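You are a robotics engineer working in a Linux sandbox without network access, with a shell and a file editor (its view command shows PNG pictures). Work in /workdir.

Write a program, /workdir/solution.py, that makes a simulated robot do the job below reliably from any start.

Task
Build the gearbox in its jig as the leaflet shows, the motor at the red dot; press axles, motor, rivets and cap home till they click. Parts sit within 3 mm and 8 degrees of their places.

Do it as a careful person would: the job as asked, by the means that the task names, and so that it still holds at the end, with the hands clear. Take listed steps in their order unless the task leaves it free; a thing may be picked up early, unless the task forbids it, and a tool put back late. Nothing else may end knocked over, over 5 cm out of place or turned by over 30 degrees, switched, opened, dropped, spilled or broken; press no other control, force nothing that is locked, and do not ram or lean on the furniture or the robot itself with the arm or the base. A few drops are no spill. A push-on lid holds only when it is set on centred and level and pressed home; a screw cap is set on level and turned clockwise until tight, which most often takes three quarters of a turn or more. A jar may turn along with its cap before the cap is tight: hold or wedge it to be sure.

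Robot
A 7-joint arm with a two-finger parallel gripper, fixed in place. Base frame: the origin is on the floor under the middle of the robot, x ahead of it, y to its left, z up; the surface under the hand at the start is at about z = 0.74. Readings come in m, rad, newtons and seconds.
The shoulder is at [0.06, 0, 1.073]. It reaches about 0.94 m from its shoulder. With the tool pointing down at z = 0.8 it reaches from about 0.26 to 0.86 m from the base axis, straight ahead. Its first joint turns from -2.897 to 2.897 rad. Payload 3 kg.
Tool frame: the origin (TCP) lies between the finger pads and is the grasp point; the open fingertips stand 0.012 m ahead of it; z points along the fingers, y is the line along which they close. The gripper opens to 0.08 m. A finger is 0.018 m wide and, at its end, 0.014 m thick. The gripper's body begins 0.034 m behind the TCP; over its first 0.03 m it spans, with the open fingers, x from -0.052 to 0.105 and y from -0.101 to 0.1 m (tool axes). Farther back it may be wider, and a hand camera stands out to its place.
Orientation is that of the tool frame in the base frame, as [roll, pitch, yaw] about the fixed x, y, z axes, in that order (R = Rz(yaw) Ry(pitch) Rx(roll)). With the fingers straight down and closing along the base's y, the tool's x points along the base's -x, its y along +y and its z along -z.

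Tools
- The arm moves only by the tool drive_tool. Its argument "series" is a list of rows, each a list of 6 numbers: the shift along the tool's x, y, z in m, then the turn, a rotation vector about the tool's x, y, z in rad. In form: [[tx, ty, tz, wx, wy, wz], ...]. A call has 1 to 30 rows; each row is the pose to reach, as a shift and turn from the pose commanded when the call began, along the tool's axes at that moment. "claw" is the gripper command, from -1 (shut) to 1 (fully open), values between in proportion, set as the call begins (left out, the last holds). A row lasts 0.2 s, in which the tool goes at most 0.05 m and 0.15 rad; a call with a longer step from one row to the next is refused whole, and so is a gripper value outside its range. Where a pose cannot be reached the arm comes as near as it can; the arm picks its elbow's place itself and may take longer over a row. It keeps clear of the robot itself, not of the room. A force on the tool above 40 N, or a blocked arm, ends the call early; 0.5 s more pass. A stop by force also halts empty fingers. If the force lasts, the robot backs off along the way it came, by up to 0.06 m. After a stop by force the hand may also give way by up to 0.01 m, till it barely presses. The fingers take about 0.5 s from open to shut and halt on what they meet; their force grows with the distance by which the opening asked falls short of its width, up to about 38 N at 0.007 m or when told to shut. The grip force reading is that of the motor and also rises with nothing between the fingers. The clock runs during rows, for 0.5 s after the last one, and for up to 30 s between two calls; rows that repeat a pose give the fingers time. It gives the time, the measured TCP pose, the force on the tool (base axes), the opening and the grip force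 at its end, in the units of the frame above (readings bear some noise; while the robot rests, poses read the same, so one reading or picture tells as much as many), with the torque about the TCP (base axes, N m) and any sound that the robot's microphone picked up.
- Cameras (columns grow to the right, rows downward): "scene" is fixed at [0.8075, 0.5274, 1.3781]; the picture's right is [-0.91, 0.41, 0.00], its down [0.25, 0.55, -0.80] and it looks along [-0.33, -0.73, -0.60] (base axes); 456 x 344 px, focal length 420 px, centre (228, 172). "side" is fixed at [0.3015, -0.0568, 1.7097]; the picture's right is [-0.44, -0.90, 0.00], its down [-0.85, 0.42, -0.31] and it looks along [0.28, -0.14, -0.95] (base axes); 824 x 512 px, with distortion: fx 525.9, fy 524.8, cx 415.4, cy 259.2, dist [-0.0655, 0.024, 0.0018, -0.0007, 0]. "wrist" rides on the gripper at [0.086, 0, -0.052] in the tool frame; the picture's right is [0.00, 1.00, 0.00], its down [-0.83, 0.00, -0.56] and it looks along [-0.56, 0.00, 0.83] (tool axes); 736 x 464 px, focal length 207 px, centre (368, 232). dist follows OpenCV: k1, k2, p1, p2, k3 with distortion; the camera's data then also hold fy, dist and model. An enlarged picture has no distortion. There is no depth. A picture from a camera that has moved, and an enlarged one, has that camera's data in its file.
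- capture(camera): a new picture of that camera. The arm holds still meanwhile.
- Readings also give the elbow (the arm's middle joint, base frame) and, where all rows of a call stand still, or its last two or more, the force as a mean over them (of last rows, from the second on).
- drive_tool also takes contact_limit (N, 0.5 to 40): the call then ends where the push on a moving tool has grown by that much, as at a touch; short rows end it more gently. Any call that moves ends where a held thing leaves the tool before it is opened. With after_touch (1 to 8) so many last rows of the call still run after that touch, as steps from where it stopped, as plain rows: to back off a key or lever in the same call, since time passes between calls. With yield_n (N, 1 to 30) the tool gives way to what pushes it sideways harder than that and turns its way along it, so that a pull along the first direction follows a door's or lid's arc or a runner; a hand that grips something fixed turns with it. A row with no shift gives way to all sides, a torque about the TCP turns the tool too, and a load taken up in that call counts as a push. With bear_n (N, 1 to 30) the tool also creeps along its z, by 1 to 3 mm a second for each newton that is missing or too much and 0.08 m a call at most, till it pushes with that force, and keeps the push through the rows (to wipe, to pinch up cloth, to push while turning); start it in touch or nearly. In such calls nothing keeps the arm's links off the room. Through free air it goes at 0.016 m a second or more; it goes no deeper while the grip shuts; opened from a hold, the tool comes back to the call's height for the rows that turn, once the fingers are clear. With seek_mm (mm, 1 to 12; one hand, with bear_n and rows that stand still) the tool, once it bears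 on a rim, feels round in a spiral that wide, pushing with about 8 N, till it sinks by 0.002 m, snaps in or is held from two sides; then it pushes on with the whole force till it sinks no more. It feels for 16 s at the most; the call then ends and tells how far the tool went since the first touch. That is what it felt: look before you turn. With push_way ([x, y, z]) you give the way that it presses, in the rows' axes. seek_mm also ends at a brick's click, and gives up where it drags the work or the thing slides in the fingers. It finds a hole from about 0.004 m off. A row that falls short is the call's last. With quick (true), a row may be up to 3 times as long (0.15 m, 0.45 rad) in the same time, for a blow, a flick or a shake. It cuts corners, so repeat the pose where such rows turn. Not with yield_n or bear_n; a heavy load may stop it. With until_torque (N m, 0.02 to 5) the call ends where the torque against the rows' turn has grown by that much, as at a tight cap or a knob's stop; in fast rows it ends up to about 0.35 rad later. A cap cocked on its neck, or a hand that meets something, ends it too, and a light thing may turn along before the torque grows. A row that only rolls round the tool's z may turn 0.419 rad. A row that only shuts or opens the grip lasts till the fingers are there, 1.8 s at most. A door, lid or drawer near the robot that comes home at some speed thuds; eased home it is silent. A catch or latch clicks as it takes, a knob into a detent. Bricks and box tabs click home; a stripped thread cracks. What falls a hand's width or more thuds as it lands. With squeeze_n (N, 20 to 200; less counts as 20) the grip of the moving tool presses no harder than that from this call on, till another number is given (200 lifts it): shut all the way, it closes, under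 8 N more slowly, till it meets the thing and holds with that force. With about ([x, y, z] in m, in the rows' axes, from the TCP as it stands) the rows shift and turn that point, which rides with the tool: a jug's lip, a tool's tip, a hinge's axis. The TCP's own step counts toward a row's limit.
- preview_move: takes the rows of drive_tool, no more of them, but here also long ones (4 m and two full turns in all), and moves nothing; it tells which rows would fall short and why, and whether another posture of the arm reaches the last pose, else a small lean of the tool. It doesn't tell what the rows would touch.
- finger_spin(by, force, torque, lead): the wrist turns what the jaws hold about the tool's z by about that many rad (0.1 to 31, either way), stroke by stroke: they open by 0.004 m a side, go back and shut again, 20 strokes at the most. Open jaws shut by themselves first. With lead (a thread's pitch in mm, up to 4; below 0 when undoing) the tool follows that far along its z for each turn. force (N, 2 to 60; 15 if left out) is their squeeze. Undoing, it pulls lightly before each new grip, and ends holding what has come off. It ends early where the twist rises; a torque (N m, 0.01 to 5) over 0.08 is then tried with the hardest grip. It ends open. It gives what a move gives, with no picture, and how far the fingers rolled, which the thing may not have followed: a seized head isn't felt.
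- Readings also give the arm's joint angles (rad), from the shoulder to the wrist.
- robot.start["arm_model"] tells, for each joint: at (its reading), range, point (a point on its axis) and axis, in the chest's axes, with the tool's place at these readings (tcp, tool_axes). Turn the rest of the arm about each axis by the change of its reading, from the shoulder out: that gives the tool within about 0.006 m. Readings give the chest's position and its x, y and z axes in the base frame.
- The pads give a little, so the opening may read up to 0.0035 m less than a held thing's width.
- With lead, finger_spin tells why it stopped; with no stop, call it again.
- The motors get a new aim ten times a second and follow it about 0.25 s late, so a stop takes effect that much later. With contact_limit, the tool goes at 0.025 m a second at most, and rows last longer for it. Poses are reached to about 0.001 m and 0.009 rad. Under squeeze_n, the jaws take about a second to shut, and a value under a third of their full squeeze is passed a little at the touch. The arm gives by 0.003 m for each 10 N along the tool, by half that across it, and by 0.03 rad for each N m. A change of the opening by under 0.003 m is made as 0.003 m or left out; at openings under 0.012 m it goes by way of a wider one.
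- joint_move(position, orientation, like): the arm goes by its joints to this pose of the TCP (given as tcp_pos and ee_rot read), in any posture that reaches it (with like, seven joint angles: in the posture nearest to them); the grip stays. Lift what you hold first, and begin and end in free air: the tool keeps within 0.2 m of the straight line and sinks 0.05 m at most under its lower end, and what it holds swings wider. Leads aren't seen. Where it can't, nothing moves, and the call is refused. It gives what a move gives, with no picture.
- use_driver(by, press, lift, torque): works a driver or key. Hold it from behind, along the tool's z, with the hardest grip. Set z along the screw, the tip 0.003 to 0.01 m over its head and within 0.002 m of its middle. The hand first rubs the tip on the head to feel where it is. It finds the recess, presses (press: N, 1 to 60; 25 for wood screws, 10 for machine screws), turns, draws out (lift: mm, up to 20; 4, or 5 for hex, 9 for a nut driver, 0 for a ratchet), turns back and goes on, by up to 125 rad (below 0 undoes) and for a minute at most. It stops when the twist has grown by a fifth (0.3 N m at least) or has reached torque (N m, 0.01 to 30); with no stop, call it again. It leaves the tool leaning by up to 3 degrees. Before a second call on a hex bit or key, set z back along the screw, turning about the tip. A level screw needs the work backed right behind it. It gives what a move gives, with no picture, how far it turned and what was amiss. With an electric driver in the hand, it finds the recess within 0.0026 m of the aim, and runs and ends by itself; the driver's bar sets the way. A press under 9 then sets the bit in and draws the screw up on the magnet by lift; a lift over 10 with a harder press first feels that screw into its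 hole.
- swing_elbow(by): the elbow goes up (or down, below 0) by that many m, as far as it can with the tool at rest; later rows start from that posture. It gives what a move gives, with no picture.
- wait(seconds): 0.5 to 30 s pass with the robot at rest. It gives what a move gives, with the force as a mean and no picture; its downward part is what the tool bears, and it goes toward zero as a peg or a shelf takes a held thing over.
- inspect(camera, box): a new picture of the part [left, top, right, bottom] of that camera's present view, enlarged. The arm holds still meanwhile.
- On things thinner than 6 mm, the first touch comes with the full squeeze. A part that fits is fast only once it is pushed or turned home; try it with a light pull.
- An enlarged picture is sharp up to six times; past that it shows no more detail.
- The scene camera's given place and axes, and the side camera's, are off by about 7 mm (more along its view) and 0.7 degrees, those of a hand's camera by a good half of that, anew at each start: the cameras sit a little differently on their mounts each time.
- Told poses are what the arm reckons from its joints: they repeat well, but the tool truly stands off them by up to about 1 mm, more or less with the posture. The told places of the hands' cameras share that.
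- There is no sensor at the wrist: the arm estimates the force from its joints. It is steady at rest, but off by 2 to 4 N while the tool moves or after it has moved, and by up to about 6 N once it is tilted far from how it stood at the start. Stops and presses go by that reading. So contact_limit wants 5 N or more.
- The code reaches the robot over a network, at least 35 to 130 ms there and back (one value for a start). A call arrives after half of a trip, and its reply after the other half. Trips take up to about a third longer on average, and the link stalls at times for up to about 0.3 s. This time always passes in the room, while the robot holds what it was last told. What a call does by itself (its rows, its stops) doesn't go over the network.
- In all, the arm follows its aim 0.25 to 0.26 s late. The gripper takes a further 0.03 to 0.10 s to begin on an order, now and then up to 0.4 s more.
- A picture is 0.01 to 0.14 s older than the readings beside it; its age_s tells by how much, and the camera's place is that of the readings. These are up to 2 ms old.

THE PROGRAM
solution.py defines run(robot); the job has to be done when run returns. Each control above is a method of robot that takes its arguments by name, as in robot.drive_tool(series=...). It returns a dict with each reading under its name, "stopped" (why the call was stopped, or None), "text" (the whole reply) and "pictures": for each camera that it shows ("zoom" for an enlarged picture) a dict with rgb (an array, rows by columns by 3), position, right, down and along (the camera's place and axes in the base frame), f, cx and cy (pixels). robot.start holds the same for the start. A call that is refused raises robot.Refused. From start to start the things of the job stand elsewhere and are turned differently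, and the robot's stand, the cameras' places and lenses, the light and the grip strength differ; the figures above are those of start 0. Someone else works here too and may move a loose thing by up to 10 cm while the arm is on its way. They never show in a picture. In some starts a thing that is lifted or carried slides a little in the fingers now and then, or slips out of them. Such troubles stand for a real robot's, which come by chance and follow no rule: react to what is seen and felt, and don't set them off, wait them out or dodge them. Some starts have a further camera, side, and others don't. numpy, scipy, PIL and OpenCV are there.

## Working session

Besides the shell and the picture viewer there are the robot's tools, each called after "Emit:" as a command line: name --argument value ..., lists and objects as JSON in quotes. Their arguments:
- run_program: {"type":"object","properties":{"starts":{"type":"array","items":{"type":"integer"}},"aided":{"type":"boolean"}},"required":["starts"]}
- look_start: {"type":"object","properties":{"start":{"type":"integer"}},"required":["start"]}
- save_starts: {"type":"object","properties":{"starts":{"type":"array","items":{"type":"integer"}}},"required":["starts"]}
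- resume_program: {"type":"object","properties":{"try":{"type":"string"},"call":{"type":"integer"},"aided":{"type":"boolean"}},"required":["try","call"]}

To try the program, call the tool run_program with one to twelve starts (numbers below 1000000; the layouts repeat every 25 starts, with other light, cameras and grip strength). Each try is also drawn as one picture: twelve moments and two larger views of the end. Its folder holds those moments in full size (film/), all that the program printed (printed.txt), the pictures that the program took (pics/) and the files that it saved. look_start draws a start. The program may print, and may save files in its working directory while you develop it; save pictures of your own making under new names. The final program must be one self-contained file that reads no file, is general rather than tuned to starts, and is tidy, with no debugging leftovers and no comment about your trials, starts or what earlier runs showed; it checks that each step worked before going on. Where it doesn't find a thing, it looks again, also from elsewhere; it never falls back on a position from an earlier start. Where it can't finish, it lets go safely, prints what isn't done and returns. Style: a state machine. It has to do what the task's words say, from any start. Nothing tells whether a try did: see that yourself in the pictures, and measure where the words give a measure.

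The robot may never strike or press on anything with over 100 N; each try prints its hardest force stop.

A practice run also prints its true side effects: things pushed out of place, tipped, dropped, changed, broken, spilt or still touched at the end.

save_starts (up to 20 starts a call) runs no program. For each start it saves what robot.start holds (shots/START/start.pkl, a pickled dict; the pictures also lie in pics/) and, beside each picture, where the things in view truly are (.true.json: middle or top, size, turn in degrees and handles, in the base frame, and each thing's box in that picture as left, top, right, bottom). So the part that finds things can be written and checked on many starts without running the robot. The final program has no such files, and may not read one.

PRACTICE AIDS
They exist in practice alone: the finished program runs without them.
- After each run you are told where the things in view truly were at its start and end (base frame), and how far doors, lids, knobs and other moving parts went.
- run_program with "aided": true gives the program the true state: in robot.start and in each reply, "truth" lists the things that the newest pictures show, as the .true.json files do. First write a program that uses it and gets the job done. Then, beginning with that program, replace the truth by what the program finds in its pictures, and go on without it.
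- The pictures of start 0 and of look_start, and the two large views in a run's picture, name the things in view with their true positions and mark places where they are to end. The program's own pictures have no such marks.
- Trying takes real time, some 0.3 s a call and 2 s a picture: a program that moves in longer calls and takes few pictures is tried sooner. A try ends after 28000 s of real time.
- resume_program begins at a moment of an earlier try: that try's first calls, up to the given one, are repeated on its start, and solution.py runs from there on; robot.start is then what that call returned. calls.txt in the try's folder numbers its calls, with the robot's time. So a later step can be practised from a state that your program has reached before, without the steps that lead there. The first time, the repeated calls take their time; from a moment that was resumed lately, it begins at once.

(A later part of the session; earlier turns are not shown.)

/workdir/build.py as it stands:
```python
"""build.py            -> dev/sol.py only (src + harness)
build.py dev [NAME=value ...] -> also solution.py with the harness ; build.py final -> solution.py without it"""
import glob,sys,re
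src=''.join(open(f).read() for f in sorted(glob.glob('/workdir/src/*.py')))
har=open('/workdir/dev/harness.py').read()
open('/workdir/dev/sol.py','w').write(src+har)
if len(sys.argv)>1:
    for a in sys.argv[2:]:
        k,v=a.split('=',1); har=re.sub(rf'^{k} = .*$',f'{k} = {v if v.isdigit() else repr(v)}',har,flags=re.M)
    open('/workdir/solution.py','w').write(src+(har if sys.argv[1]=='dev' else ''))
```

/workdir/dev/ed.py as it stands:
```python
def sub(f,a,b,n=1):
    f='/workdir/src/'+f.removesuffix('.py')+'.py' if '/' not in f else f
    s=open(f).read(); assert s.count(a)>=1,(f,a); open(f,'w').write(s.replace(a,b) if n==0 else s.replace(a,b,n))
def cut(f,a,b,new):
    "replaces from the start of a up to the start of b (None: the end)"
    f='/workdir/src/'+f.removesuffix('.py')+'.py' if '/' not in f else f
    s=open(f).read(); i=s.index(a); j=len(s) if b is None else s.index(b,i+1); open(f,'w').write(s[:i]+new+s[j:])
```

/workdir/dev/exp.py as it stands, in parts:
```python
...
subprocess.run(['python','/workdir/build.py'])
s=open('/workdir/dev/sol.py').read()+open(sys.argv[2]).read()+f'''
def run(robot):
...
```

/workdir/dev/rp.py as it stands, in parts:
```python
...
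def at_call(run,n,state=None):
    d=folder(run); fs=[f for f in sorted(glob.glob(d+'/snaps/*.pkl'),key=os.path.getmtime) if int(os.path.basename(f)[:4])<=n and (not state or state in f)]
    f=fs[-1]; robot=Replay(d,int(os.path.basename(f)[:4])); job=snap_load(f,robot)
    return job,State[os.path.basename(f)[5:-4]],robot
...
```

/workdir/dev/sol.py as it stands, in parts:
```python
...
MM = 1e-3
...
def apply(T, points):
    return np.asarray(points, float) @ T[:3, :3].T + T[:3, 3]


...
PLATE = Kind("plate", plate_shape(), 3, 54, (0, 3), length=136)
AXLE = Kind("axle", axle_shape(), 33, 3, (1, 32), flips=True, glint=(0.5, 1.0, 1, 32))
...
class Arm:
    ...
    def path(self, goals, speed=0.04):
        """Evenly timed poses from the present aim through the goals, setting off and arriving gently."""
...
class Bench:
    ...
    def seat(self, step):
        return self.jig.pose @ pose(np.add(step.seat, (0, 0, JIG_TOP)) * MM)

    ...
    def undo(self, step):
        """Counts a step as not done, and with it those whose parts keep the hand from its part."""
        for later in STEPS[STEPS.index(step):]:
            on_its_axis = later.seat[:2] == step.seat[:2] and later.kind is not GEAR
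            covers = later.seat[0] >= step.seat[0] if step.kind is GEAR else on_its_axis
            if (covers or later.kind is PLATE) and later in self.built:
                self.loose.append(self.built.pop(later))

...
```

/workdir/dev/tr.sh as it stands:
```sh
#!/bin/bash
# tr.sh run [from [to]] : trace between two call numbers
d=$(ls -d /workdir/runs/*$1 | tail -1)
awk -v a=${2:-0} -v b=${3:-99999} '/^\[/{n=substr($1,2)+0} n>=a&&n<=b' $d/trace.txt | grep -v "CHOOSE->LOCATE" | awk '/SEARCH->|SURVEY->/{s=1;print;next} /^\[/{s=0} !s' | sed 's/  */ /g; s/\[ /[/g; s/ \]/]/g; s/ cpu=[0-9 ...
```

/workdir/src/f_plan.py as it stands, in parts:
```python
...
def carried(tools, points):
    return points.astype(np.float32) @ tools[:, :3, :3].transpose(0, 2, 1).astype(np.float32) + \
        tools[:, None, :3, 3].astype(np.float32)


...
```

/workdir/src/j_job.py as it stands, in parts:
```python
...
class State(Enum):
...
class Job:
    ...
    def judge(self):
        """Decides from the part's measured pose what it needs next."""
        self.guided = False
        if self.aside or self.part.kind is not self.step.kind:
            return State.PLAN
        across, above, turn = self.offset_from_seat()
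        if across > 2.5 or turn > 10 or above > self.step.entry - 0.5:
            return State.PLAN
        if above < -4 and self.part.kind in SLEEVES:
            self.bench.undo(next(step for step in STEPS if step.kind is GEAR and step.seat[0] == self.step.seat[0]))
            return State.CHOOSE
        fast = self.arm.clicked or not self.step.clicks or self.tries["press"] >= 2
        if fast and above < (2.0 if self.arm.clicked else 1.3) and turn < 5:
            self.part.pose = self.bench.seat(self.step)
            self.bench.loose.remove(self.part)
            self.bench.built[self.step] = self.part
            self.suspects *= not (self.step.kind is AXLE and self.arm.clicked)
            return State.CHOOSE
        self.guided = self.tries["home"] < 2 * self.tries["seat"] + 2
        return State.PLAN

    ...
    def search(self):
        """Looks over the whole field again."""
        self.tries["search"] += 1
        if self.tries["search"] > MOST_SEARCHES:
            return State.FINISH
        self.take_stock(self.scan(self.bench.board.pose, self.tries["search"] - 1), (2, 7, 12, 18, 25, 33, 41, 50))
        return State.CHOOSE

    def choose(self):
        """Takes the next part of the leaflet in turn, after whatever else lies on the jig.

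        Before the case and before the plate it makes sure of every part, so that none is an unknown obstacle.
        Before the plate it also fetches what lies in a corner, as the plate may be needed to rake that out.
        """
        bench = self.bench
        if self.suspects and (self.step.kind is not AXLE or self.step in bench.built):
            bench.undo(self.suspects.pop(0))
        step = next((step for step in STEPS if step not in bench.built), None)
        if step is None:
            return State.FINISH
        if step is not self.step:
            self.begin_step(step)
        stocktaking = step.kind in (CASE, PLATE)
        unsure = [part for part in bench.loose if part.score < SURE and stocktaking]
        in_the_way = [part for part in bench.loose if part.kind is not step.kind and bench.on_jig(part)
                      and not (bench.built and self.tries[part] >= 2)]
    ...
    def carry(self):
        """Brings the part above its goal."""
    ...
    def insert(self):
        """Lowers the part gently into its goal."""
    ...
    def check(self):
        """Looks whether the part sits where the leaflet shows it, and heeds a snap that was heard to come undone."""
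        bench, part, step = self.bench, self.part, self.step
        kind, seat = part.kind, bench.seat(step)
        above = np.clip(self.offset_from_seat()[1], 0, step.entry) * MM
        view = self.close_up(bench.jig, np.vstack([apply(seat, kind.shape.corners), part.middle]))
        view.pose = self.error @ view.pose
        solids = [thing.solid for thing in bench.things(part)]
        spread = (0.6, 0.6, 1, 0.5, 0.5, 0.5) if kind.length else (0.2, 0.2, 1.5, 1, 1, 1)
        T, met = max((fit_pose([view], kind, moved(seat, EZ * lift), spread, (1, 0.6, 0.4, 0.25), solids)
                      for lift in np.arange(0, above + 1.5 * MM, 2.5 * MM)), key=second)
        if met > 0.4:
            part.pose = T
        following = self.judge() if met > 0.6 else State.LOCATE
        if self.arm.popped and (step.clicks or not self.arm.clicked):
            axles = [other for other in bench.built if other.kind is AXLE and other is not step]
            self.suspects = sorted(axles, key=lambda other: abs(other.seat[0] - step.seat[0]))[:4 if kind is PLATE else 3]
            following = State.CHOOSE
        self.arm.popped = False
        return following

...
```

```bash
cd /workdir && python - <<'E'
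import sys; sys.path.insert(0,'/workdir/dev')
from ed import *
sub('j_job','''            self.suspects = sorted(axles, key=lambda other: abs(other.seat[0] - step.seat[0]))[:4 if kind is PLATE else 3]
            following = State.CHOOSE
''','''            if kind is PLATE:
                for axle in axles:
                    bench.undo(axle)
            else:
                self.suspects = sorted(axles, key=lambda axle: abs(axle.seat[0] - step.seat[0]))[:3]
            following = State.CHOOSE
''')
sub('j_job','''        if self.suspects and (self.step.kind is not AXLE or self.step in bench.built):
            bench.undo(self.suspects.pop(0))
''','''        if self.suspects and self.suspects[0] in bench.built:
            bench.undo(self.suspects[0])
''')
sub('j_job','''            self.suspects *= not (self.step.kind is AXLE and self.arm.clicked)
''','''            if self.suspects[:1] == [self.step]:
                self.suspects = [] if self.arm.clicked else self.suspects[1:]
''')
E
cat dev/harness.py | head -90; W=200 dev/tr.sh 033_start23 505 670 | grep -v "^ fit\|^ register" | head -90
```

```text
# ---- development harness (not part of the final program)
import pickle, time, os, sys, traceback, io
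np.set_printoptions(precision=2, suppress=True, linewidth=170)
_G = globals()
def _named():
    d = {}
    for k, v in list(_G.items()):
        if isinstance(v, (Kind, Shape, Step)) or isinstance(v, type) and v.__module__ == __name__: d[k] = v
        if k in ('SLEEVES', 'STEPS'):
            for i, x in enumerate(v): d[f'{k}{i}'] = x
    return d
def snap_dump(job, path):
    import copy
    ids = {id(v): k for k, v in _named().items()}; ids[id(job.robot)] = 'robot'
    for views in (job.first_views, job.views):
        if views:
            if not hasattr(views[0], 'file'):
                views[0].file = os.path.basename(path)[:4] + '.views'; vs = [copy.copy(v) for v in views]
                for v in vs: [v.__dict__.pop(k, 0) for k in ('light', 'labels')]; v.weight = np.float32(1); v.hand = []; v.rgb = cv2.imencode('.png', v.rgb)[1]
                pickle.dump([v.__dict__ for v in vs], open('snaps/' + views[0].file, 'wb')); views[0].file = os.path.abspath('snaps/' + views[0].file)
            ids[id(views)] = views[0].file
    class P(pickle.Pickler):
        def persistent_id(self, o): return ids.get(id(o))
    lens = job.eyes.lens; rgb = lens.rgb; lens.rgb = None; rd = job.arm.reading; job.arm.reading = {k: v for k, v in rd.items() if k != 'pictures'}
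    with open(path, 'wb') as f: P(f).dump(job)
    lens.rgb = rgb; job.arm.reading = rd
def snap_load(path, robot):
    d = _named(); d['robot'] = robot
    class U(pickle.Unpickler):
        def persistent_load(self, k):
            if k not in d:
                d[k] = [View.__new__(View) for _ in range(9)]; f = os.path.dirname(path) + '/' + os.path.basename(k)
                f = f if os.path.exists(f) else max(__import__('glob').glob(os.path.dirname(path) + '/../../*' + os.path.dirname(path)[:-6].split('_')[-1] + '/snaps/' + os.path.basename(k)))
                for v, s in zip(d[k], pickle.load(open(f, 'rb'))): v.__dict__.update(s); v.rgb = cv2.imdecode(v.rgb, 1)
                d[k][0].__dict__.pop('file', 0)
            return d[k]
    job = U(open(path, 'rb')).load()
    for o, k, v in ((job, 'first_views', []), (job, 'views', []), (job, 'mislaid', set()), (job, 'raked', None), (job.arm, 'asked', 0.0), (job.bench, 'spares', {}), (job.bench, 'failed', [])):
        if o and not hasattr(o, k): setattr(o, k, v)
    return job
class Recorder:
    def __init__(s, robot, n=0): s._r, s.start, s.Refused, s.n, s.log, s.t = robot, robot.start, robot.Refused, n, {}, 0
    def __getattr__(s, name):
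        def call(**kw):
            r = getattr(s._r, name)(**kw); s.n += 1; s.t = r.get('time', s.t)
            keep = dict(r)
            if r.get('pictures'): keep['pictures'] = {c: {k: v for k, v in p.items() if k != 'rgb'} for c, p in r['pictures'].items()}
            s.log[s.n] = (name, kw, keep)
            if name == 'joint_move': LOG(f"    #{s.n} joint_move {r.get('stopped')} q={np.array(r['joint angles'])}")
            if name == 'drive_tool' and (r.get('stopped') or r.get('heard') or 'bear_n' in kw or r['force'][2] > 6):
                LOG(f"    #{s.n} {[f'{k}={v}' for k, v in kw.items() if k not in ('series', 'push_way')]} {str(r.get('stopped') or '')[:40][11:]} {r.get('heard') or ''} p={np.array(r['tcp_pos'])*1000} F={np.round(r['force'])} {r.get('the tool went since the first touch') or ''}")
            return r
        return call
_LOG = []
def LOG(*a): _LOG.append(' '.join(map(str, a)))
def describe(job):
    p = job.part
    if not p or not job.bench: return ''
    s = f"{p.kind.name} b={apply(inv(job.bench.board.pose), p.middle) / MM} t{tilt_of(p.pose) / DEG:.0f}"
    if p.kind is job.step.kind:
        o = job.offset_from_seat()
        if o[0] < 10: s += f" seat{np.array(o)}"
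    return s
_fit_pose, _identify = fit_pose, identify
_quiet = [0]
def fit_pose(views, kind, T, *a, **k):
    R, met = _fit_pose(views, kind, T, *a, **k)
    if not _quiet[0]: LOG(f"    fit {kind.name} met={met:.2f} d={(at(R, z=kind.height/2) - at(T, z=kind.height/2)) / MM} r={rotvec(R @ inv(T)) / DEG}")
    return R, met
def identify(kind, centre, *a, **k):
    _quiet[0] += 1; s, T = _identify(kind, centre, *a, **k); _quiet[0] -= 1
    if k.get('close', True): LOG(f"    identify {kind.name} score={s:.2f} d={(at(T, z=kind.height/2) - centre) / MM} tilt={tilt_of(T) / DEG:.0f}")
    return s, T
_fih = Job.find_in_hand
def find_in_hand(self, view):
    b = self.held; n = len(_LOG); _fih(self, view); mets = [l.split('met=')[1][:4] for l in _LOG[n:]]; del _LOG[n:]; z = self.part.kind.height / 2
    LOG(f"    hand {' '.join(mets)} d={(at(self.held, z=z) - at(b, z=z)) / MM} r={rotvec(self.held @ inv(b)) / DEG}")
Job.find_in_hand = find_in_hand
_register = Bench.register
def register(self, views, fixture):
    C, met = _register(self, views, fixture); c = fixture.pose[:3, 3]
    LOG(f"    register met={met:.2f} d={(apply(C, c) - c) / MM} r={heading(C) / DEG:.2f}"); return C, met
Bench.register = register
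def traced(job, state, robot, save=True):
    if save: snap_dump(job, f'snaps/{robot.n:04d}_{state.name}.pkl')
    t = time.process_time(); n = robot.n; at_ = len(_LOG)
    nxt = job.enter(state)
    extra = ''
[508] PLAN->PICK rivet b=[178.17 -17.17 5.07] t90 goal=lying cost=11.0 w=9.5 rough=False tilt 25->25 lift=5.4 mid=[-7.94 -0. 7.88] t=952
[508] PICK->CARRY rivet b=[178.17 -17.17 5.07] t90 gap=8.5 t=970
[515] CARRY->INSERT rivet b=[178.17 -17.17 5.07] t90 t=976
[516] INSERT->RELEASE rivet b=[178.17 -17.17 5.07] t90 t=979
[517] RELEASE->LOCATE rivet b=[-327.89 -244.73 5.7] t90 t=982
[519] LOCATE->PLAN rivet b=[-327.92 -243.48 4.76] t90 t=988
 identify rivet score=0.78 d=[1.25 0.03 -1.5] tilt=90
[523] PLAN->PICK rivet b=[-327.92 -243.48 4.76] t90 goal=lying cost=13.5 w=9.5 rough=False tilt 0->0 lift=5.4 mid=[4.5 0. 7.85] t=988
[523] PICK->CARRY rivet b=[-327.92 -243.48 4.76] t90 gap=8.5 t=1000
[529] CARRY->INSERT rivet b=[-327.92 -243.48 4.76] t90 t=1004
[530] INSERT->RELEASE rivet b=[-327.92 -243.48 4.76] t90 t=1006
[531] RELEASE->LOCATE rivet b=[-103.88 -202.22 5.43] t90 t=1009
[533] LOCATE->PLAN rivet b=[-103.66 -201.71 4.88] t90 t=1015
 identify rivet score=0.77 d=[0.51 -0.22 -0.63] tilt=90
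[537] PLAN->PICK rivet b=[-103.66 -201.71 4.88] t90 goal=seat cost=5.5 w=9.5 rough=False tilt 50->40 lift=4.0 mid=[-2.6 0. 14.42] t=1015
[537] PICK->CARRY rivet b=[-103.66 -201.71 4.88] t90 gap=8.5 t=1029
[543] CARRY->ALIGN rivet b=[-103.66 -201.71 4.88] t90 t=1038
[545] ALIGN->INSERT rivet b=[-214.09 -78.8 63.01] t0 seat[0.65 18.93 0.32] t=1040
 hand 0.85 0.81 0.78 0.60 0.54 0.46 0.89 0.89 d=[0.16 -0.67 -0.73] r=[1.07 2.38 -0.91]
[548] INSERT->ALIGN rivet b=[-214.09 -78.8 63.01] t0 seat[0.65 18.93 0.32] t=1048
 #549 ['contact_limit=7'] row 7: the force on the tool p=[646.4 78.2 802.3] F=[-0. -0. 1.] 
 #550 [] p=[646.5 78.2 802.3] F=[-0. 1. 7.] 
 #551 [] p=[646.5 78.2 802.3] F=[-1. 1. 10.] 
[553] ALIGN->INSERT rivet b=[-214.97 -79.91 57.47] t0 seat[0.77 13.39 0.26] t=1050
 hand 0.94 0.84 0.81 0.59 0.53 0.41 0.94 0.94 d=[0.36 0.08 -0.27] r=[0.41 0.42 -0.36]
[556] INSERT->ALIGN rivet b=[-214.97 -79.91 57.47] t0 seat[0.77 13.39 0.26] t=1057
 #557 ['contact_limit=7'] row 6: the force on the tool p=[646.3 79.6 802.3] F=[0. -0. 1.] 
 #558 [] p=[646.3 79.1 802.3] F=[-2. -0. 8.] 
 #559 [] p=[646.4 78.9 802.1] F=[-0. 1. 10.] 
[561] ALIGN->INSERT rivet b=[-215.31 -80. 57.62] t0 seat[1.07 13.54 0.29] t=1060
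 hand 0.94 0.85 0.83 0.56 0.54 0.42 0.94 0.94 d=[0.33 0.08 -0.24] r=[0.09 0.03 -0.08]
[564] INSERT->ALIGN rivet b=[-215.31 -80. 57.62] t0 seat[1.07 13.54 0.29] t=1067
 #565 ['contact_limit=7'] row 7: the force on the tool p=[647.3 78.3 802.4] F=[-0. 0. 0.] 
 #566 [] p=[646.9 78.4 802.4] F=[1. 0. 6.] 
 #567 [] p=[646.9 78.4 802.4] F=[0. 0. 9.] 
[569] ALIGN->INSERT rivet b=[-214.43 -79.59 57.17] t0 seat[0.29 13.09 0.23] t=1069
 hand 0.94 0.86 0.85 0.54 0.47 0.39 0.94 0.94 d=[0.31 0.07 -0.22] r=[-0.02 -0.03 0.02]
[572] INSERT->ALIGN rivet b=[-214.43 -79.59 57.17] t0 seat[0.29 13.09 0.23] t=1078
 #573 ['contact_limit=7'] row 7: the force on the tool p=[645.4 81.2 800.2] F=[-1. 1. 2.] 
 #574 [] p=[645.2 81. 799.8] F=[0. 1. 7.] 
 #575 [] p=[645.3 80.9 799.2] F=[-0. 2. 9.] 
 #576 [] p=[645.2 80.9 799.2] F=[-0. 1. 10.] 
[578] ALIGN->INSERT rivet b=[-216.26 -80.64 58.04] t0 seat[2.22 13.96 0.27] t=1080
 hand 0.95 0.85 0.85 0.53 0.54 0.36 0.94 0.95 d=[0.27 0.05 -0.2] r=[-0.12 -0. 0.11]
[581] INSERT->ALIGN rivet b=[-216.26 -80.64 58.04] t0 seat[2.22 13.96 0.27] t=1087
 #582 ['contact_limit=7'] row 6: the force on the tool p=[644.7 79.6 802.2] F=[0. 1. 0.] 
 #583 [] p=[644.8 79.7 802.2] F=[0. 2. 7.] 
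 #584 [] p=[644.8 79.7 802.2] F=[-1. 3. 9.] 
[586] ALIGN->INSERT rivet b=[-214.85 -81.01 57.8] t0 seat[1.74 13.72 0.38] t=1089
 hand 0.95 0.87 0.88 0.50 0.50 0.38 0.94 0.95 d=[0.24 0.05 -0.17] r=[-0.12 -0.01 0.11]
[589] INSERT->ALIGN rivet b=[-214.85 -81.01 57.8] t0 seat[1.74 13.72 0.38] t=1103
 #590 ['contact_limit=7'] row 6: the force on the tool p=[646.2 80.7 801.8] F=[-2. 1. 1.] 
 #592 [] p=[645.9 80.7 799.6] F=[-2. 1. 7.] 
 #593 [] p=[646. 80.7 799.4] F=[-1. 1. 10.] 
 #596 [] p=[646.2 80.6 799.3] F=[-1. 1. 12.] 
 #597 [] p=[646.3 80.5 799.1] F=[-2. 1. 14.] 
[599] ALIGN->INSERT rivet b=[-215.72 -80.39 57.51] t0 seat[1.64 13.43 0.06] t=1105
 hand 0.95 0.88 0.89 0.60 0.51 0.42 0.90 0.93 d=[0.22 0.03 -0.15] r=[-0.11 -0.43 0.08]
[602] INSERT->ALIGN rivet b=[-215.72 -80.39 57.51] t0 seat[1.64 13.43 0.06] t=1112
 #603 ['contact_limit=7'] row 6: the force on the tool p=[646.9 79.9 802.2] F=[-0. 1. -1.] 
 #605 [] p=[646.5 79.5 802.2] F=[-1. 3. 8.] 
[607] ALIGN->INSERT rivet b=[-213.8 -79.3 57.82] t0 seat[0.69 13.74 0.08] t=1115
 hand 0.94 0.89 0.90 0.48 0.53 0.40 0.91 0.93 d=[0.18 0.04 -0.14] r=[-0.14 -0.04 0.13]
[610] INSERT->ALIGN rivet b=[-213.8 -79.3 57.82] t0 seat[0.69 13.74 0.08] t=1122
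 #611 ['contact_limit=7'] row 7: the force on the tool p=[645.7 81.6 800.4] F=[-0. 1. -1.] 
 #613 [] p=[645.3 81.2 799.7] F=[-0. 2. 8.] 
[615] ALIGN->INSERT rivet b=[-216. -80.57 57.79] t0 seat[1.97 13.71 0.09] t=1124
 hand 0.96 0.89 0.89 0.57 0.55 0.42 0.83 0.83 d=[0.17 0.02 -0.12] r=[-0.12 -0. 0.11]
[618] INSERT->ALIGN rivet b=[-216. -80.57 57.79] t0 seat[1.97 13.71 0.09] t=1132
 #619 ['contact_limit=7'] row 6: the force on the tool p=[644.9 79.8 802.2] F=[-0. 1. 0.] 
 #620 [] p=[644.9 79.8 802.2] F=[-0. 2. 7.] 
 #621 [] p=[644.9 79.7 802.2] F=[-1. 2. 10.] 
[623] ALIGN->INSERT rivet b=[-213.57 -80.58 58.08] t0 seat[1.57 14. 0.19] t=1134
 hand 0.95 0.89 0.89 0.54 0.51 0.55 0.86 0.90 d=[0.16 0.03 -0.11] r=[-0.12 0.01 0.1]
[626] INSERT->ALIGN rivet b=[-213.57 -80.58 58.08] t0 seat[1.57 14. 0.19] t=1149
 #627 ['contact_limit=7'] row 7: the force on the tool p=[646. 82.5 801.8] F=[0. -0. 1.] 
 #629 [] p=[645.6 82. 799.8] F=[1. 0. 7.] 
 #630 [] p=[645.5 82. 799.8] F=[1. 0. 7.] 
 #631 [] p=[645.6 82.1 799.7] F=[1. 0. 10.] 
 #634 [] p=[645.9 81.9 799.6] F=[-0. 1. 12.] 
 #635 [] p=[646. 81.9 799.5] F=[-1. 1. 15.] 
 #636 [] p=[646. 82. 799.7] F=[-1. -1. 9.] 
[637] ALIGN->INSERT rivet b=[-216. -79.54 57.18] t0 seat[1.53 13.11 0.41] t=1151
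 hand 0.95 0.91 0.91 0.62 0.57 0.42 0.95 0.94 d=[0.14 0.03 -0.1] r=[-0.12 -0.08 0.11]
[640] INSERT->RELEASE rivet b=[-216. -79.54 57.18] t0 seat[1.53 13.11 0.41] t=1161
 #641 ['contact_limit=7'] row 7: the force on the tool p=[646.7 81. 801.7] F=[-2. 0. 2.] 
 #643 [] p=[646.4 80.4 799.4] F=[-2. 0. 9.] 
 #644 [] p=[646.4 80.4 799.4] F=[-2. 0. 8.] 
 #645 [] p=[646.5 80.4 799.2] F=[-2. 0. 11.] 
 #647 ['contact_limit=7'] p=[646.4 80.4 799.4] F=[-2. 2. 6.] 
```

```bash
cd /workdir && cat > dev/t67.py <<'E'
"insert retries per pick"
import glob,re,os,sys
from collections import Counter,defaultdict
R=defaultdict(list)
for d in sorted(glob.glob('/workdir/runs/0*_start*')):
    if not os.path.exists(d+'/trace.txt') or int(d.split('/')[-1][:3])<int(sys.argv[1]): continue
    cur=None
    for l in open(d+'/trace.txt'):
        m=re.match(r'\[(\d+)\] PLAN->PICK (.*?) b=.*goal=(\w+).*tilt (\d+)->(\d+)',l)
        if m: cur=[d.split('/')[-1],m[1],m[2],m[3],int(m[4]),int(m[5]),0,[]]; R[m[2],m[3],int(m[5])>25].append(cur)
        if cur and 'INSERT->ALIGN' in l: cur[6]+=1
        if cur and l.strip().startswith('hand'): cur[7].append(re.search(r'd=\[(.*?)\]',l)[1].split())
for k,v in sorted(R.items()):
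    if k[1] in('seat','holder'): print(k,len(v),sorted(Counter(c[6] for c in v).items()),[f'{c[0]}:{c[1]}' for c in v if c[6]>1])
for c in R['rivet','seat',True]: print(c[:2],c[4:7],c[7][:2])
E
python dev/t67.py 24 | cut -c1-200; grep -n "def fit_edges" -B2 -A62 src/d_view.py
```

```text
('axle', 'holder', True) 1 [(0, 1)] []
('axle', 'seat', False) 26 [(0, 25), (2, 1)] ['032_start19:261']
('axle', 'seat', True) 3 [(0, 2), (1, 1)] []
('blue sleeve', 'seat', False) 6 [(0, 6)] []
('cap', 'seat', False) 5 [(0, 5)] []
('case', 'seat', False) 6 [(0, 6)] []
('motor', 'holder', True) 5 [(0, 5)] []
('motor', 'seat', False) 5 [(0, 5)] []
('motor', 'seat', True) 1 [(0, 1)] []
('output gear', 'seat', False) 5 [(0, 5)] []
('output gear', 'seat', True) 1 [(0, 1)] []
('plate', 'seat', False) 7 [(0, 7)] []
('red sleeve', 'seat', False) 6 [(0, 6)] []
('rivet', 'holder', True) 12 [(0, 12)] []
('rivet', 'seat', False) 13 [(0, 13)] []
('rivet', 'seat', True) 16 [(0, 15), (10, 1)] ['033_start23:537']
('roller', 'seat', False) 7 [(0, 7)] []
('white gear', 'seat', False) 18 [(0, 18)] []
('yellow sleeve', 'seat', False) 6 [(0, 6)] []
['031_start19', '478'] [50, 40, 0] [['-0.', '0.03', '-0.07']]
['031_start19', '540'] [50, 40, 0] [['0.16', '0.01', '0.07']]
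['031_start19', '647'] [50, 40, 0] [['-0.15', '0.03', '-0.27']]
['033_start15', '430'] [52, 38, 0] [['0.27', '0.01', '-0.05']]
['033_start15', '582'] [42, 48, 0] [['0.02', '0.01', '-0.18']]
['033_start18', '539'] [48, 42, 0] [['0.3', '-0.1', '0.3']]
['033_start18', '593'] [50, 40, 0] [['0.18', '-0.02', '0.22']]
['033_start22', '598'] [50, 40, 0] [['0.13', '0.08', '0.']]
['033_start23', '419'] [48, 42, 0] [['0.24', '-0.1', '0.19']]
['033_start23', '537'] [50, 40, 10] [['0.16', '-0.67', '-0.73'], ['0.36', '0.08', '-0.27']]
['033_start24', '435'] [48, 42, 0] [['0.03', '0.07', '-0.08']]
['033_start24', '485'] [50, 40, 0] [['0.03', '0.03', '-0.21']]
['033_start24', '531'] [50, 40, 0] [['0.34', '0.05', '0.12']]
['033_start7', '462'] [48, 42, 0] [['0.06', '-0.1', '-0.04']]
['033_start7', '495'] [48, 42, 0] [['0.07', '-0.04', '-0.1']]
['033_start7', '527'] [48, 41, 0] [['0.19', '-0.04', '-0.04']]
145-
146-
147:def fit_edges(scene, start, spread, widths):
148-    """Fits parameters so that model edges meet picture edges.
149-
150-    scene(x) lists (view, shape, pose, others, camera pose); start and spread are the prior; widths are
151-    the search widths in mm, round by round. Returns the parameters and the share of edges that were met.
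152-    """
153-    x = np.array(start, float)
154-    spread = np.asarray(spread, float)
155-    met = 0.0
156-    for width in widths:
157-        items = scene(x)
158-        probes = [scene(x + 1e-5 * e) for e in np.eye(len(x))]
159-        groups = []
160-        for k, (view, shape, T, others, camera) in enumerate(items):
161-            points, pixels, normals = seen_edges(view, shape, T, others, camera)
162-            if len(points) < 4:
163-                continue
164-            scale = view.f * MM / np.median(apply(inv(camera) @ T, points)[:, 2])
165-            sigma = max(width * scale, 1.0)
166-            slopes = [((view.pixels(apply(inv(p[k][4]) @ p[k][2], points)) - pixels) * normals).sum(1) / 1e-5
167-                      for p in probes]
168-            groups.append((np.column_stack(slopes), *edge_peaks(view, pixels, normals, 2.5 * sigma),
169-                           np.full(len(points), sigma)))
170-        if not groups:
171-            return x, 0.0
172-        J, peaks, strength, sigma = (np.concatenate(g) for g in zip(*groups))
173-        step = np.zeros(len(x))
174-        for _ in range(4):
175-            miss = peaks - (J @ step)[:, None]
176-            likely = strength * np.exp(-0.5 * (miss / sigma[:, None]) ** 2)
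177-            weights = likely / (likely.sum(1, keepdims=True) + 0.25)
178-            total = weights.sum(1) / sigma ** 2
179-            A = J.T @ (J * total[:, None]) + np.diag(spread ** -2.0)
180-            b = J.T @ ((weights * peaks).sum(1) / sigma ** 2) + (start - x) / spread ** 2
181-            step = np.linalg.solve(A, b)
182-        x = x + step
183-        met = float(likely.max(1).mean())
184-    return x, met
185-
186-
187-def fit_pose(views, kind, T, spread, widths, others=(), axes=np.eye(3)):
188-    """Fits a thing's pose; spread is the prior in mm and degrees, along and about the axes.
189-
190-    How large a thing looks tells its distance only to a hundredth, so a lone camera may move along its view.
191-    A gear's teeth are fitted too, but how they stand is no part of its pose.
192-    """
193-    centre = at(T, z=kind.height / 2)
194-    spread = np.r_[np.array(spread[:3]) * MM, np.array(spread[3:]) * DEG,
195-                   0.01 if len(views) == 1 else 1e-6, 5 * DEG if kind.toothed else 1e-6]
196-
197-    def placed(x):
198-        return pose(centre + axes @ x[:3], rot(axes @ x[3:6])) @ moved(T, -centre)
199-
200-    def scene(x):
201-        return [(v, kind.toothed or kind.shape, placed(x) @ flat_pose(0, 0, 0, x[7]), others,
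202-                 moved(v.pose, x[6] * (centre - v.eye))) for v in views]
203-
204-    x, met = max((fit_edges(scene, np.r_[np.zeros(7), phase * DEG], spread, widths)
205-                  for phase in np.arange(0, max(kind.pitch, 1), 3.34)), key=second)
206-    return placed(x), met
```

```bash
cd /workdir && sed -i "s/(job, 'raked', None), /(job, 'raked', None), (job, 'suspects', []), /" dev/harness.py && python build.py && cd dev && cat > t68.py <<'E'
"skim routes of some carries"
from t50 import *
np.set_printoptions(legacy='1.25',precision=0,suppress=True,linewidth=220)
for run,n in (('033_start24',571),('033_start22',103),('033_start23',543),('033_start23',515),('033_start15',184)):
    job,st,robot=at_call(run,n,'CARRY'); b=job.bench; arm=job.arm
    def fake(*route,**k):
        P=np.array(arm.path(route,k['speed'])); lo=carried(P,apply(job.held,job.part.kind.shape.corners))[...,2].min(1)
        print(run,job.part.kind.name,len(route),'rows',len(P),'bottom',(lo-b.floor)/MM); raise StopIteration
    arm.move=fake
    try: job.carry()
    except StopIteration: pass
E
python t68.py; cd ..; python build.py dev
```

```text
033_start24 roller 15 rows 10 bottom [36. 30. 34. 47. 61. 64. 73. 74. 74. 73.]
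033_start22 axle 19 rows 12 bottom [41. 35. 28. 28. 28. 35. 50. 53. 53. 53. 42. 36.]
033_start23 rivet 34 rows 33 bottom [35. 35. 27. 28. 33. 38. 43. 46. 49. 51. 53. 54. 54. 53. 53. 52. 51. 50. 51. 51. 51. 48. 46. 50. 56. 56. 56. 57. 57. 59. 59. 59. 55.]
033_start23 rivet 49 rows 28 bottom [35. 30. 25. 25. 26. 28. 28. 28. 28. 28. 28. 28. 28. 28. 31. 44. 59. 66. 73. 71. 59. 52. 36. 25. 25. 25. 17. 10.]
033_start15 white gear 24 rows 14 bottom [49. 43. 29. 28. 29. 29. 30. 33. 48. 54. 56. 56. 56. 55.]
```

Emit:
run_program --starts '[23,15,24,0,1,2]'

```text
start 23: the program ran to its end; ended at 1909 s after 784 calls; force stops 0; side effects: none; picture: runs/034_start23/film.png
truly, at the start (base frame, m): grey gear case middle [0.514, 0.0, 0.757], turned 141.0 degrees; white gear middle [0.775, -0.002, 0.758], turned -90.0 degrees; white gear middle [0.775, -0.052, 0.758], turned -90.0 degrees; white gear middle [0.775, -0.102, 0.758], turned -90.0 degrees; orange output gear middle [0.785, -0.229, 0.762], turned -134.0 degrees; long red sleeve middle [0.675, 0.096, 0.745], turned -90.0 degrees; middle yellow sleeve middle [0.549, -0.313, 0.746], turned -128.0 degrees; short blue sleeve middle [0.757, -0.317, 0.744], turned 7.0 degrees; blue top plate middle [0.53, -0.169, 0.75], turned -97.0 degrees; black feed roller middle [0.709, 0.158, 0.746], turned -106.0 degrees; small motor middle [0.693, -0.023, 0.754], turned -125.0 degrees; black push rivet middle [0.704, -0.305, 0.745], turned 53.0 degrees; black push rivet middle [0.637, -0.091, 0.751], turned 39.0 degrees; black push rivet middle [0.7, -0.108, 0.751], turned 18.0 degrees; black push rivet middle [0.791, -0.156, 0.754], turned -7.0 degrees; green shaft cap middle [0.861, -0.306, 0.744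], turned 9.0 degrees
truly, at the end (base frame, m): grey gear case middle [0.62, 0.148, 0.765], turned -90.0 degrees; white gear middle [0.62, 0.178, 0.762], turned -45.0 degrees; white gear middle [0.62, 0.154, 0.766], turned -44.0 degrees; white gear middle [0.621, 0.13, 0.77], turned -24.0 degrees; orange output gear middle [0.62, 0.106, 0.786], turned -106.0 degrees; long red sleeve middle [0.62, 0.178, 0.773], turned -150.0 degrees; middle yellow sleeve middle [0.62, 0.154, 0.775], turned -6.0 degrees; short blue sleeve middle [0.62, 0.13, 0.777], turned 140.0 degrees; blue top plate middle [0.62, 0.148, 0.783], turned -90.0 degrees; black feed roller middle [0.621, 0.106, 0.791], turned 74.0 degrees; small motor middle [0.62, 0.201, 0.772], turned 91.0 degrees; black push rivet middle [0.641, 0.087, 0.784], turned 15.0 degrees; black push rivet middle [0.599, 0.208, 0.784], turned -164.0 degrees; black push rivet middle [0.641, 0.208, 0.784], turned 15.0 degrees; black push rivet middle [0.599, 0.087, 0.784], turned 43.0 degrees; green shaft cap middle [0.821, -0.289, 0.744], turned 10.0 degrees
Not built in: cap
built 19 cpu 778 {'SEARCH': 2, 'LOCATE': 55, 'PICK': 32, 'PRESS': 11}

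start 15: the program ran to its end; ended at 1205 s after 675 calls; force stops 0; side effects: none; picture: runs/034_start15/film.png
truly, at the start (base frame, m): grey gear case middle [0.49, 0.358, 0.757], turned -167.0 degrees; white gear middle [0.656, 0.582, 0.758], turned -45.0 degrees; white gear middle [0.691, 0.546, 0.758], turned -45.0 degrees; white gear middle [0.727, 0.511, 0.758], turned -45.0 degrees; orange output gear middle [0.82, 0.416, 0.762], turned 11.0 degrees; long red sleeve middle [0.577, 0.406, 0.748], turned -52.0 degrees; middle yellow sleeve middle [0.745, 0.419, 0.752], turned 108.0 degrees; short blue sleeve middle [0.421, 0.451, 0.744], turned -61.0 degrees; blue top plate middle [0.638, 0.267, 0.75], turned -49.0 degrees; black feed roller middle [0.694, 0.305, 0.746], turned -39.0 degrees; small motor middle [0.569, 0.549, 0.751], turned 135.0 degrees; black push rivet middle [0.663, 0.238, 0.754], turned 26.0 degrees; black push rivet middle [0.789, 0.247, 0.745], turned -82.0 degrees; black push rivet middle [0.666, 0.119, 0.745], turned 48.0 degrees; black push rivet middle [0.678, 0.472, 0.751], turned -83.0 degrees; green shaft cap middle [0.622, 0.385, 0.744], turned 73.0 degrees
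truly, at the end (base frame, m): grey gear case middle [0.44, 0.578, 0.765], turned -45.0 degrees; white gear middle [0.419, 0.6, 0.762], turned -15.0 degrees; white gear middle [0.436, 0.583, 0.766], turned 30.0 degrees; white gear middle [0.453, 0.566, 0.77], turned 30.0 degrees; orange output gear middle [0.47, 0.549, 0.787], turned -143.0 degrees; long red sleeve middle [0.419, 0.6, 0.773], turned 23.0 degrees; middle yellow sleeve middle [0.435, 0.583, 0.775], turned -176.0 degrees; short blue sleeve middle [0.453, 0.566, 0.777], turned -116.0 degrees; blue top plate middle [0.44, 0.579, 0.783], turned -45.0 degrees; black feed roller middle [0.469, 0.549, 0.791], turned -22.0 degrees; steel axle middle [0.453, 0.566, 0.769], turned 0.0 degrees; small motor middle [0.403, 0.616, 0.772], turned -45.0 degrees; black push rivet middle [0.382, 0.606, 0.784], turned -151.0 degrees; black push rivet middle [0.412, 0.636, 0.784], turned -85.0 degrees; black push rivet middle [0.498, 0.55, 0.784], turned -150.0 degrees; black push rivet middle [0.468, 0.521, 0.784], turned -104.0 degrees
The gearbox is built.
built 20 cpu 254 {'SEARCH': 0, 'LOCATE': 31, 'PICK': 34, 'PRESS': 11}

start 24: the program ran to its end; ended at 281 s after 163 calls; force stops 0; side effects: wj case is still touched; picture: runs/034_start24/film.png
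truly, at the start (base frame, m): grey gear case middle [0.491, -0.192, 0.757], turned -133.0 degrees; white gear middle [0.775, -0.202, 0.758], turned -90.0 degrees; white gear middle [0.775, -0.252, 0.758], turned -90.0 degrees; white gear middle [0.775, -0.302, 0.758], turned -90.0 degrees; orange output gear middle [0.775, -0.352, 0.77], turned -90.0 degrees; long red sleeve middle [0.384, -0.201, 0.748], turned 177.0 degrees; middle yellow sleeve middle [0.725, -0.403, 0.752], turned 155.0 degrees; short blue sleeve middle [0.385, -0.374, 0.744], turned 40.0 degrees; blue top plate middle [0.584, -0.405, 0.75], turned -91.0 degrees; black feed roller middle [0.801, -0.487, 0.75], turned -124.0 degrees; small motor middle [0.726, -0.106, 0.748], turned 29.0 degrees; black push rivet middle [0.721, -0.367, 0.751], turned 78.0 degrees; black push rivet middle [0.713, -0.501, 0.745], turned 61.0 degrees; black push rivet middle [0.623, -0.535, 0.745], turned 143.0 degrees; black push rivet middle [0.428, -0.294, 0.745], turned -18.0 degrees; green shaft cap middle [0.793, -0.138, 0.744], turned 64.0 degrees
truly, at the end (base frame, m): grey gear case middle [0.455, -0.144, 0.941], turned 155.0 degrees; white gear middle [0.775, -0.202, 0.758], turned -90.0 degrees; white gear middle [0.775, -0.252, 0.758], turned -90.0 degrees; white gear middle [0.775, -0.302, 0.758], turned -90.0 degrees; orange output gear middle [0.775, -0.352, 0.77], turned -90.0 degrees; long red sleeve middle [0.384, -0.201, 0.748], turned 177.0 degrees; middle yellow sleeve middle [0.725, -0.403, 0.752], turned 155.0 degrees; short blue sleeve middle [0.385, -0.374, 0.744], turned 40.0 degrees; blue top plate middle [0.584, -0.405, 0.75], turned -91.0 degrees; black feed roller middle [0.801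, -0.487, 0.75], turned -124.0 degrees; small motor middle [0.726, -0.106, 0.748], turned 29.0 degrees; black push rivet middle [0.721, -0.367, 0.751], turned 78.0 degrees; black push rivet middle [0.713, -0.501, 0.745], turned 61.0 degrees; black push rivet middle [0.623, -0.535, 0.745], turned 143.0 degrees; black push rivet middle [0.428, -0.294, 0.745], turned -18.0 degrees; green shaft cap middle [0.793, -0.138, 0.744], turned 64.0 degrees
Not built in: case, axle, axle, axle, axle, white gear, white gear, white gear, output gear, motor, red sleeve, yellow sleeve, blue sleeve, plate, rivet, rivet, rivet, rivet, roller, cap
built 0 cpu 64 {'SEARCH': 7, 'LOCATE': 1, 'PICK': 1, 'PRESS': 0}

start 0: the program ran to its end; ended at 1068 s after 605 calls; force stops 0; side effects: none; picture: runs/034_start0/film.png
truly, at the start (base frame, m): grey gear case middle [0.498, -0.107, 0.757], turned 71.0 degrees; white gear middle [0.76, -0.104, 0.758], turned -89.0 degrees; white gear middle [0.761, -0.154, 0.758], turned -89.0 degrees; white gear middle [0.762, -0.204, 0.758], turned -89.0 degrees; orange output gear middle [0.688, -0.258, 0.762], turned -163.0 degrees; long red sleeve middle [0.619, -0.008, 0.756], turned -57.0 degrees; middle yellow sleeve middle [0.729, -0.353, 0.752], turned -143.0 degrees; short blue sleeve middle [0.755, -0.36, 0.75], turned -95.0 degrees; blue top plate middle [0.569, -0.345, 0.75], turned -91.0 degrees; black feed roller middle [0.693, -0.087, 0.752], turned -121.0 degrees; small motor middle [0.643, -0.067, 0.751], turned 91.0 degrees; black push rivet middle [0.493, -0.217, 0.745], turned -80.0 degrees; black push rivet middle [0.812, -0.291, 0.745], turned -42.0 degrees; black push rivet middle [0.586, -0.424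, 0.745], turned -89.0 degrees; black push rivet middle [0.407, -0.381, 0.745], turned -155.0 degrees; green shaft cap middle [0.643, -0.383, 0.75], turned -6.0 degrees
truly, at the end (base frame, m): grey gear case middle [0.62, 0.048, 0.765], turned -90.0 degrees; white gear middle [0.62, 0.078, 0.762], turned -30.0 degrees; white gear middle [0.62, 0.054, 0.766], turned -30.0 degrees; white gear middle [0.621, 0.03, 0.77], turned -29.0 degrees; orange output gear middle [0.62, 0.006, 0.786], turned -151.0 degrees; long red sleeve middle [0.62, 0.078, 0.773], turned 16.0 degrees; middle yellow sleeve middle [0.62, 0.054, 0.775], turned -69.0 degrees; short blue sleeve middle [0.621, 0.03, 0.777], turned -2.0 degrees; blue top plate middle [0.621, 0.049, 0.783], turned -90.0 degrees; black feed roller middle [0.62, 0.006, 0.791], turned -77.0 degrees; steel axle middle [0.62, 0.03, 0.769], turned -33.0 degrees; small motor middle [0.62, 0.101, 0.772], turned -90.0 degrees; black push rivet middle [0.641, 0.109, 0.784], turned 4.0 degrees; black push rivet middle [0.599, 0.109, 0.784], turned -134.0 degrees; black push rivet middle [0.599, -0.012, 0.784], turned 133.0 degrees; black push rivet middle [0.641, -0.012, 0.784], turned -10.0 degrees
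The gearbox is built.
built 20 cpu 204 {'SEARCH': 0, 'LOCATE': 25, 'PICK': 30, 'PRESS': 10}

start 1: the program ran to its end; ended at 806 s after 378 calls; force stops 0; side effects: none; picture: runs/034_start1/film.png
truly, at the start (base frame, m): grey gear case middle [0.462, 0.252, 0.757], turned -137.0 degrees; white gear middle [0.656, 0.511, 0.758], turned -45.0 degrees; white gear middle [0.691, 0.476, 0.758], turned -45.0 degrees; white gear middle [0.727, 0.44, 0.758], turned -45.0 degrees; orange output gear middle [0.762, 0.405, 0.77], turned -45.0 degrees; long red sleeve middle [0.837, 0.356, 0.754], turned 160.0 degrees; middle yellow sleeve middle [0.633, 0.411, 0.752], turned -148.0 degrees; blue top plate middle [0.71, 0.185, 0.75], turned -47.0 degrees; black feed roller middle [0.604, 0.181, 0.746], turned 57.0 degrees; small motor middle [0.584, 0.56, 0.748], turned -15.0 degrees; black push rivet middle [0.653, 0.147, 0.745], turned -164.0 degrees; black push rivet middle [0.536, 0.422, 0.746], turned -148.0 degrees; black push rivet middle [0.356, 0.448, 0.745], turned -130.0 degrees; black push rivet middle [0.591, 0.315, 0.745], turned -152.0 degrees; green shaft cap middle [0.86, 0.216, 0.744], turned 169.0 degrees; plate rest middle [0.71, 0.185, 0.744], turned -47.0 degrees
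truly, at the end (base frame, m): grey gear case middle [0.429, 0.508, 0.765], turned 34.0 degrees; white gear middle [0.656, 0.511, 0.758], turned -45.0 degrees; white gear middle [0.691, 0.475, 0.758], turned -45.0 degrees; white gear middle [0.726, 0.44, 0.758], turned -45.0 degrees; orange output gear middle [0.762, 0.405, 0.77], turned -45.0 degrees; long red sleeve middle [0.837, 0.356, 0.754], turned 160.0 degrees; middle yellow sleeve middle [0.633, 0.411, 0.752], turned -148.0 degrees; short blue sleeve middle [0.723, 0.324, 0.75], turned 23.0 degrees; blue top plate middle [0.71, 0.185, 0.75], turned -47.0 degrees; black feed roller middle [0.604, 0.181, 0.746], turned 57.0 degrees; steel axle middle [0.404, 0.491, 0.769], turned 48.0 degrees; steel axle middle [0.424, 0.504, 0.769], turned 93.0 degrees; steel axle middle [0.444, 0.518, 0.769], turned 94.0 degrees; steel axle middle [0.636, 0.374, 0.755], turned -1.0 degrees; small motor middle [0.584, 0.56, 0.748], turned -15.0 degrees; black push rivet middle [0.653, 0.147, 0.745], turned -164.0 degrees
Not built in: axle, white gear, white gear, white gear, output gear, motor, red sleeve, yellow sleeve, blue sleeve, plate, rivet, rivet, rivet, rivet, roller, cap
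built 4 cpu 278 {'SEARCH': 7, 'LOCATE': 25, 'PICK': 10, 'PRESS': 3}

start 2: the program ran to its end; ended at 1160 s after 659 calls; force stops 0; side effects: none; picture: runs/034_start2/film.png
truly, at the start (base frame, m): grey gear case middle [0.282, -0.402, 0.757], turned 112.0 degrees; white gear middle [0.511, -0.585, 0.758], turned -135.0 degrees; white gear middle [0.475, -0.621, 0.758], turned -135.0 degrees; white gear middle [0.44, -0.656, 0.758], turned -135.0 degrees; orange output gear middle [0.376, -0.67, 0.762], turned 91.0 degrees; long red sleeve middle [0.372, -0.371, 0.748], turned -127.0 degrees; middle yellow sleeve middle [0.459, -0.692, 0.746], turned 52.0 degrees; short blue sleeve middle [0.344, -0.563, 0.75], turned 80.0 degrees; blue top plate middle [0.193, -0.562, 0.75], turned -132.0 degrees; black feed roller middle [0.096, -0.609, 0.746], turned 161.0 degrees; small motor middle [0.489, -0.486, 0.748], turned 64.0 degrees; black push rivet middle [0.219, -0.765, 0.745], turned 113.0 degrees; black push rivet middle [0.242, -0.679, 0.751], turned 33.0 degrees; black push rivet middle [0.405, -0.594, 0.751], turned -74.0 degrees; black push rivet middle [0.425, -0.543, 0.751], turned 12.0 degrees; green shaft cap middle [0.142, -0.703, 0.744], turned 88.0 degrees
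truly, at the end (base frame, m): grey gear case middle [0.508, -0.37, 0.765], turned -135.0 degrees; white gear middle [0.529, -0.349, 0.762], turned -90.0 degrees; white gear middle [0.512, -0.365, 0.766], turned -77.0 degrees; white gear middle [0.495, -0.382, 0.77], turned -77.0 degrees; orange output gear middle [0.478, -0.399, 0.786], turned 112.0 degrees; middle yellow sleeve middle [0.512, -0.365, 0.775], turned 111.0 degrees; short blue sleeve middle [0.495, -0.382, 0.777], turned 148.0 degrees; blue top plate middle [0.508, -0.37, 0.783], turned -136.0 degrees; black feed roller middle [0.478, -0.399, 0.791], turned -124.0 degrees; steel axle middle [0.495, -0.382, 0.769], turned -75.0 degrees; small motor middle [0.545, -0.332, 0.772], turned -135.0 degrees; black push rivet middle [0.479, -0.427, 0.784], turned -60.0 degrees; black push rivet middle [0.45, -0.397, 0.784], turned 165.0 degrees; black push rivet middle [0.565, -0.342, 0.784], turned -135.0 degrees; black push rivet middle [0.536, -0.312, 0.784], turned -180.0 degrees; green shaft cap middle [0.478, -0.399, 0.802], turned 176.0 degrees
The gearbox is built.
built 20 cpu 218 {'SEARCH': 1, 'LOCATE': 28, 'PICK': 31, 'PRESS': 10}
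```

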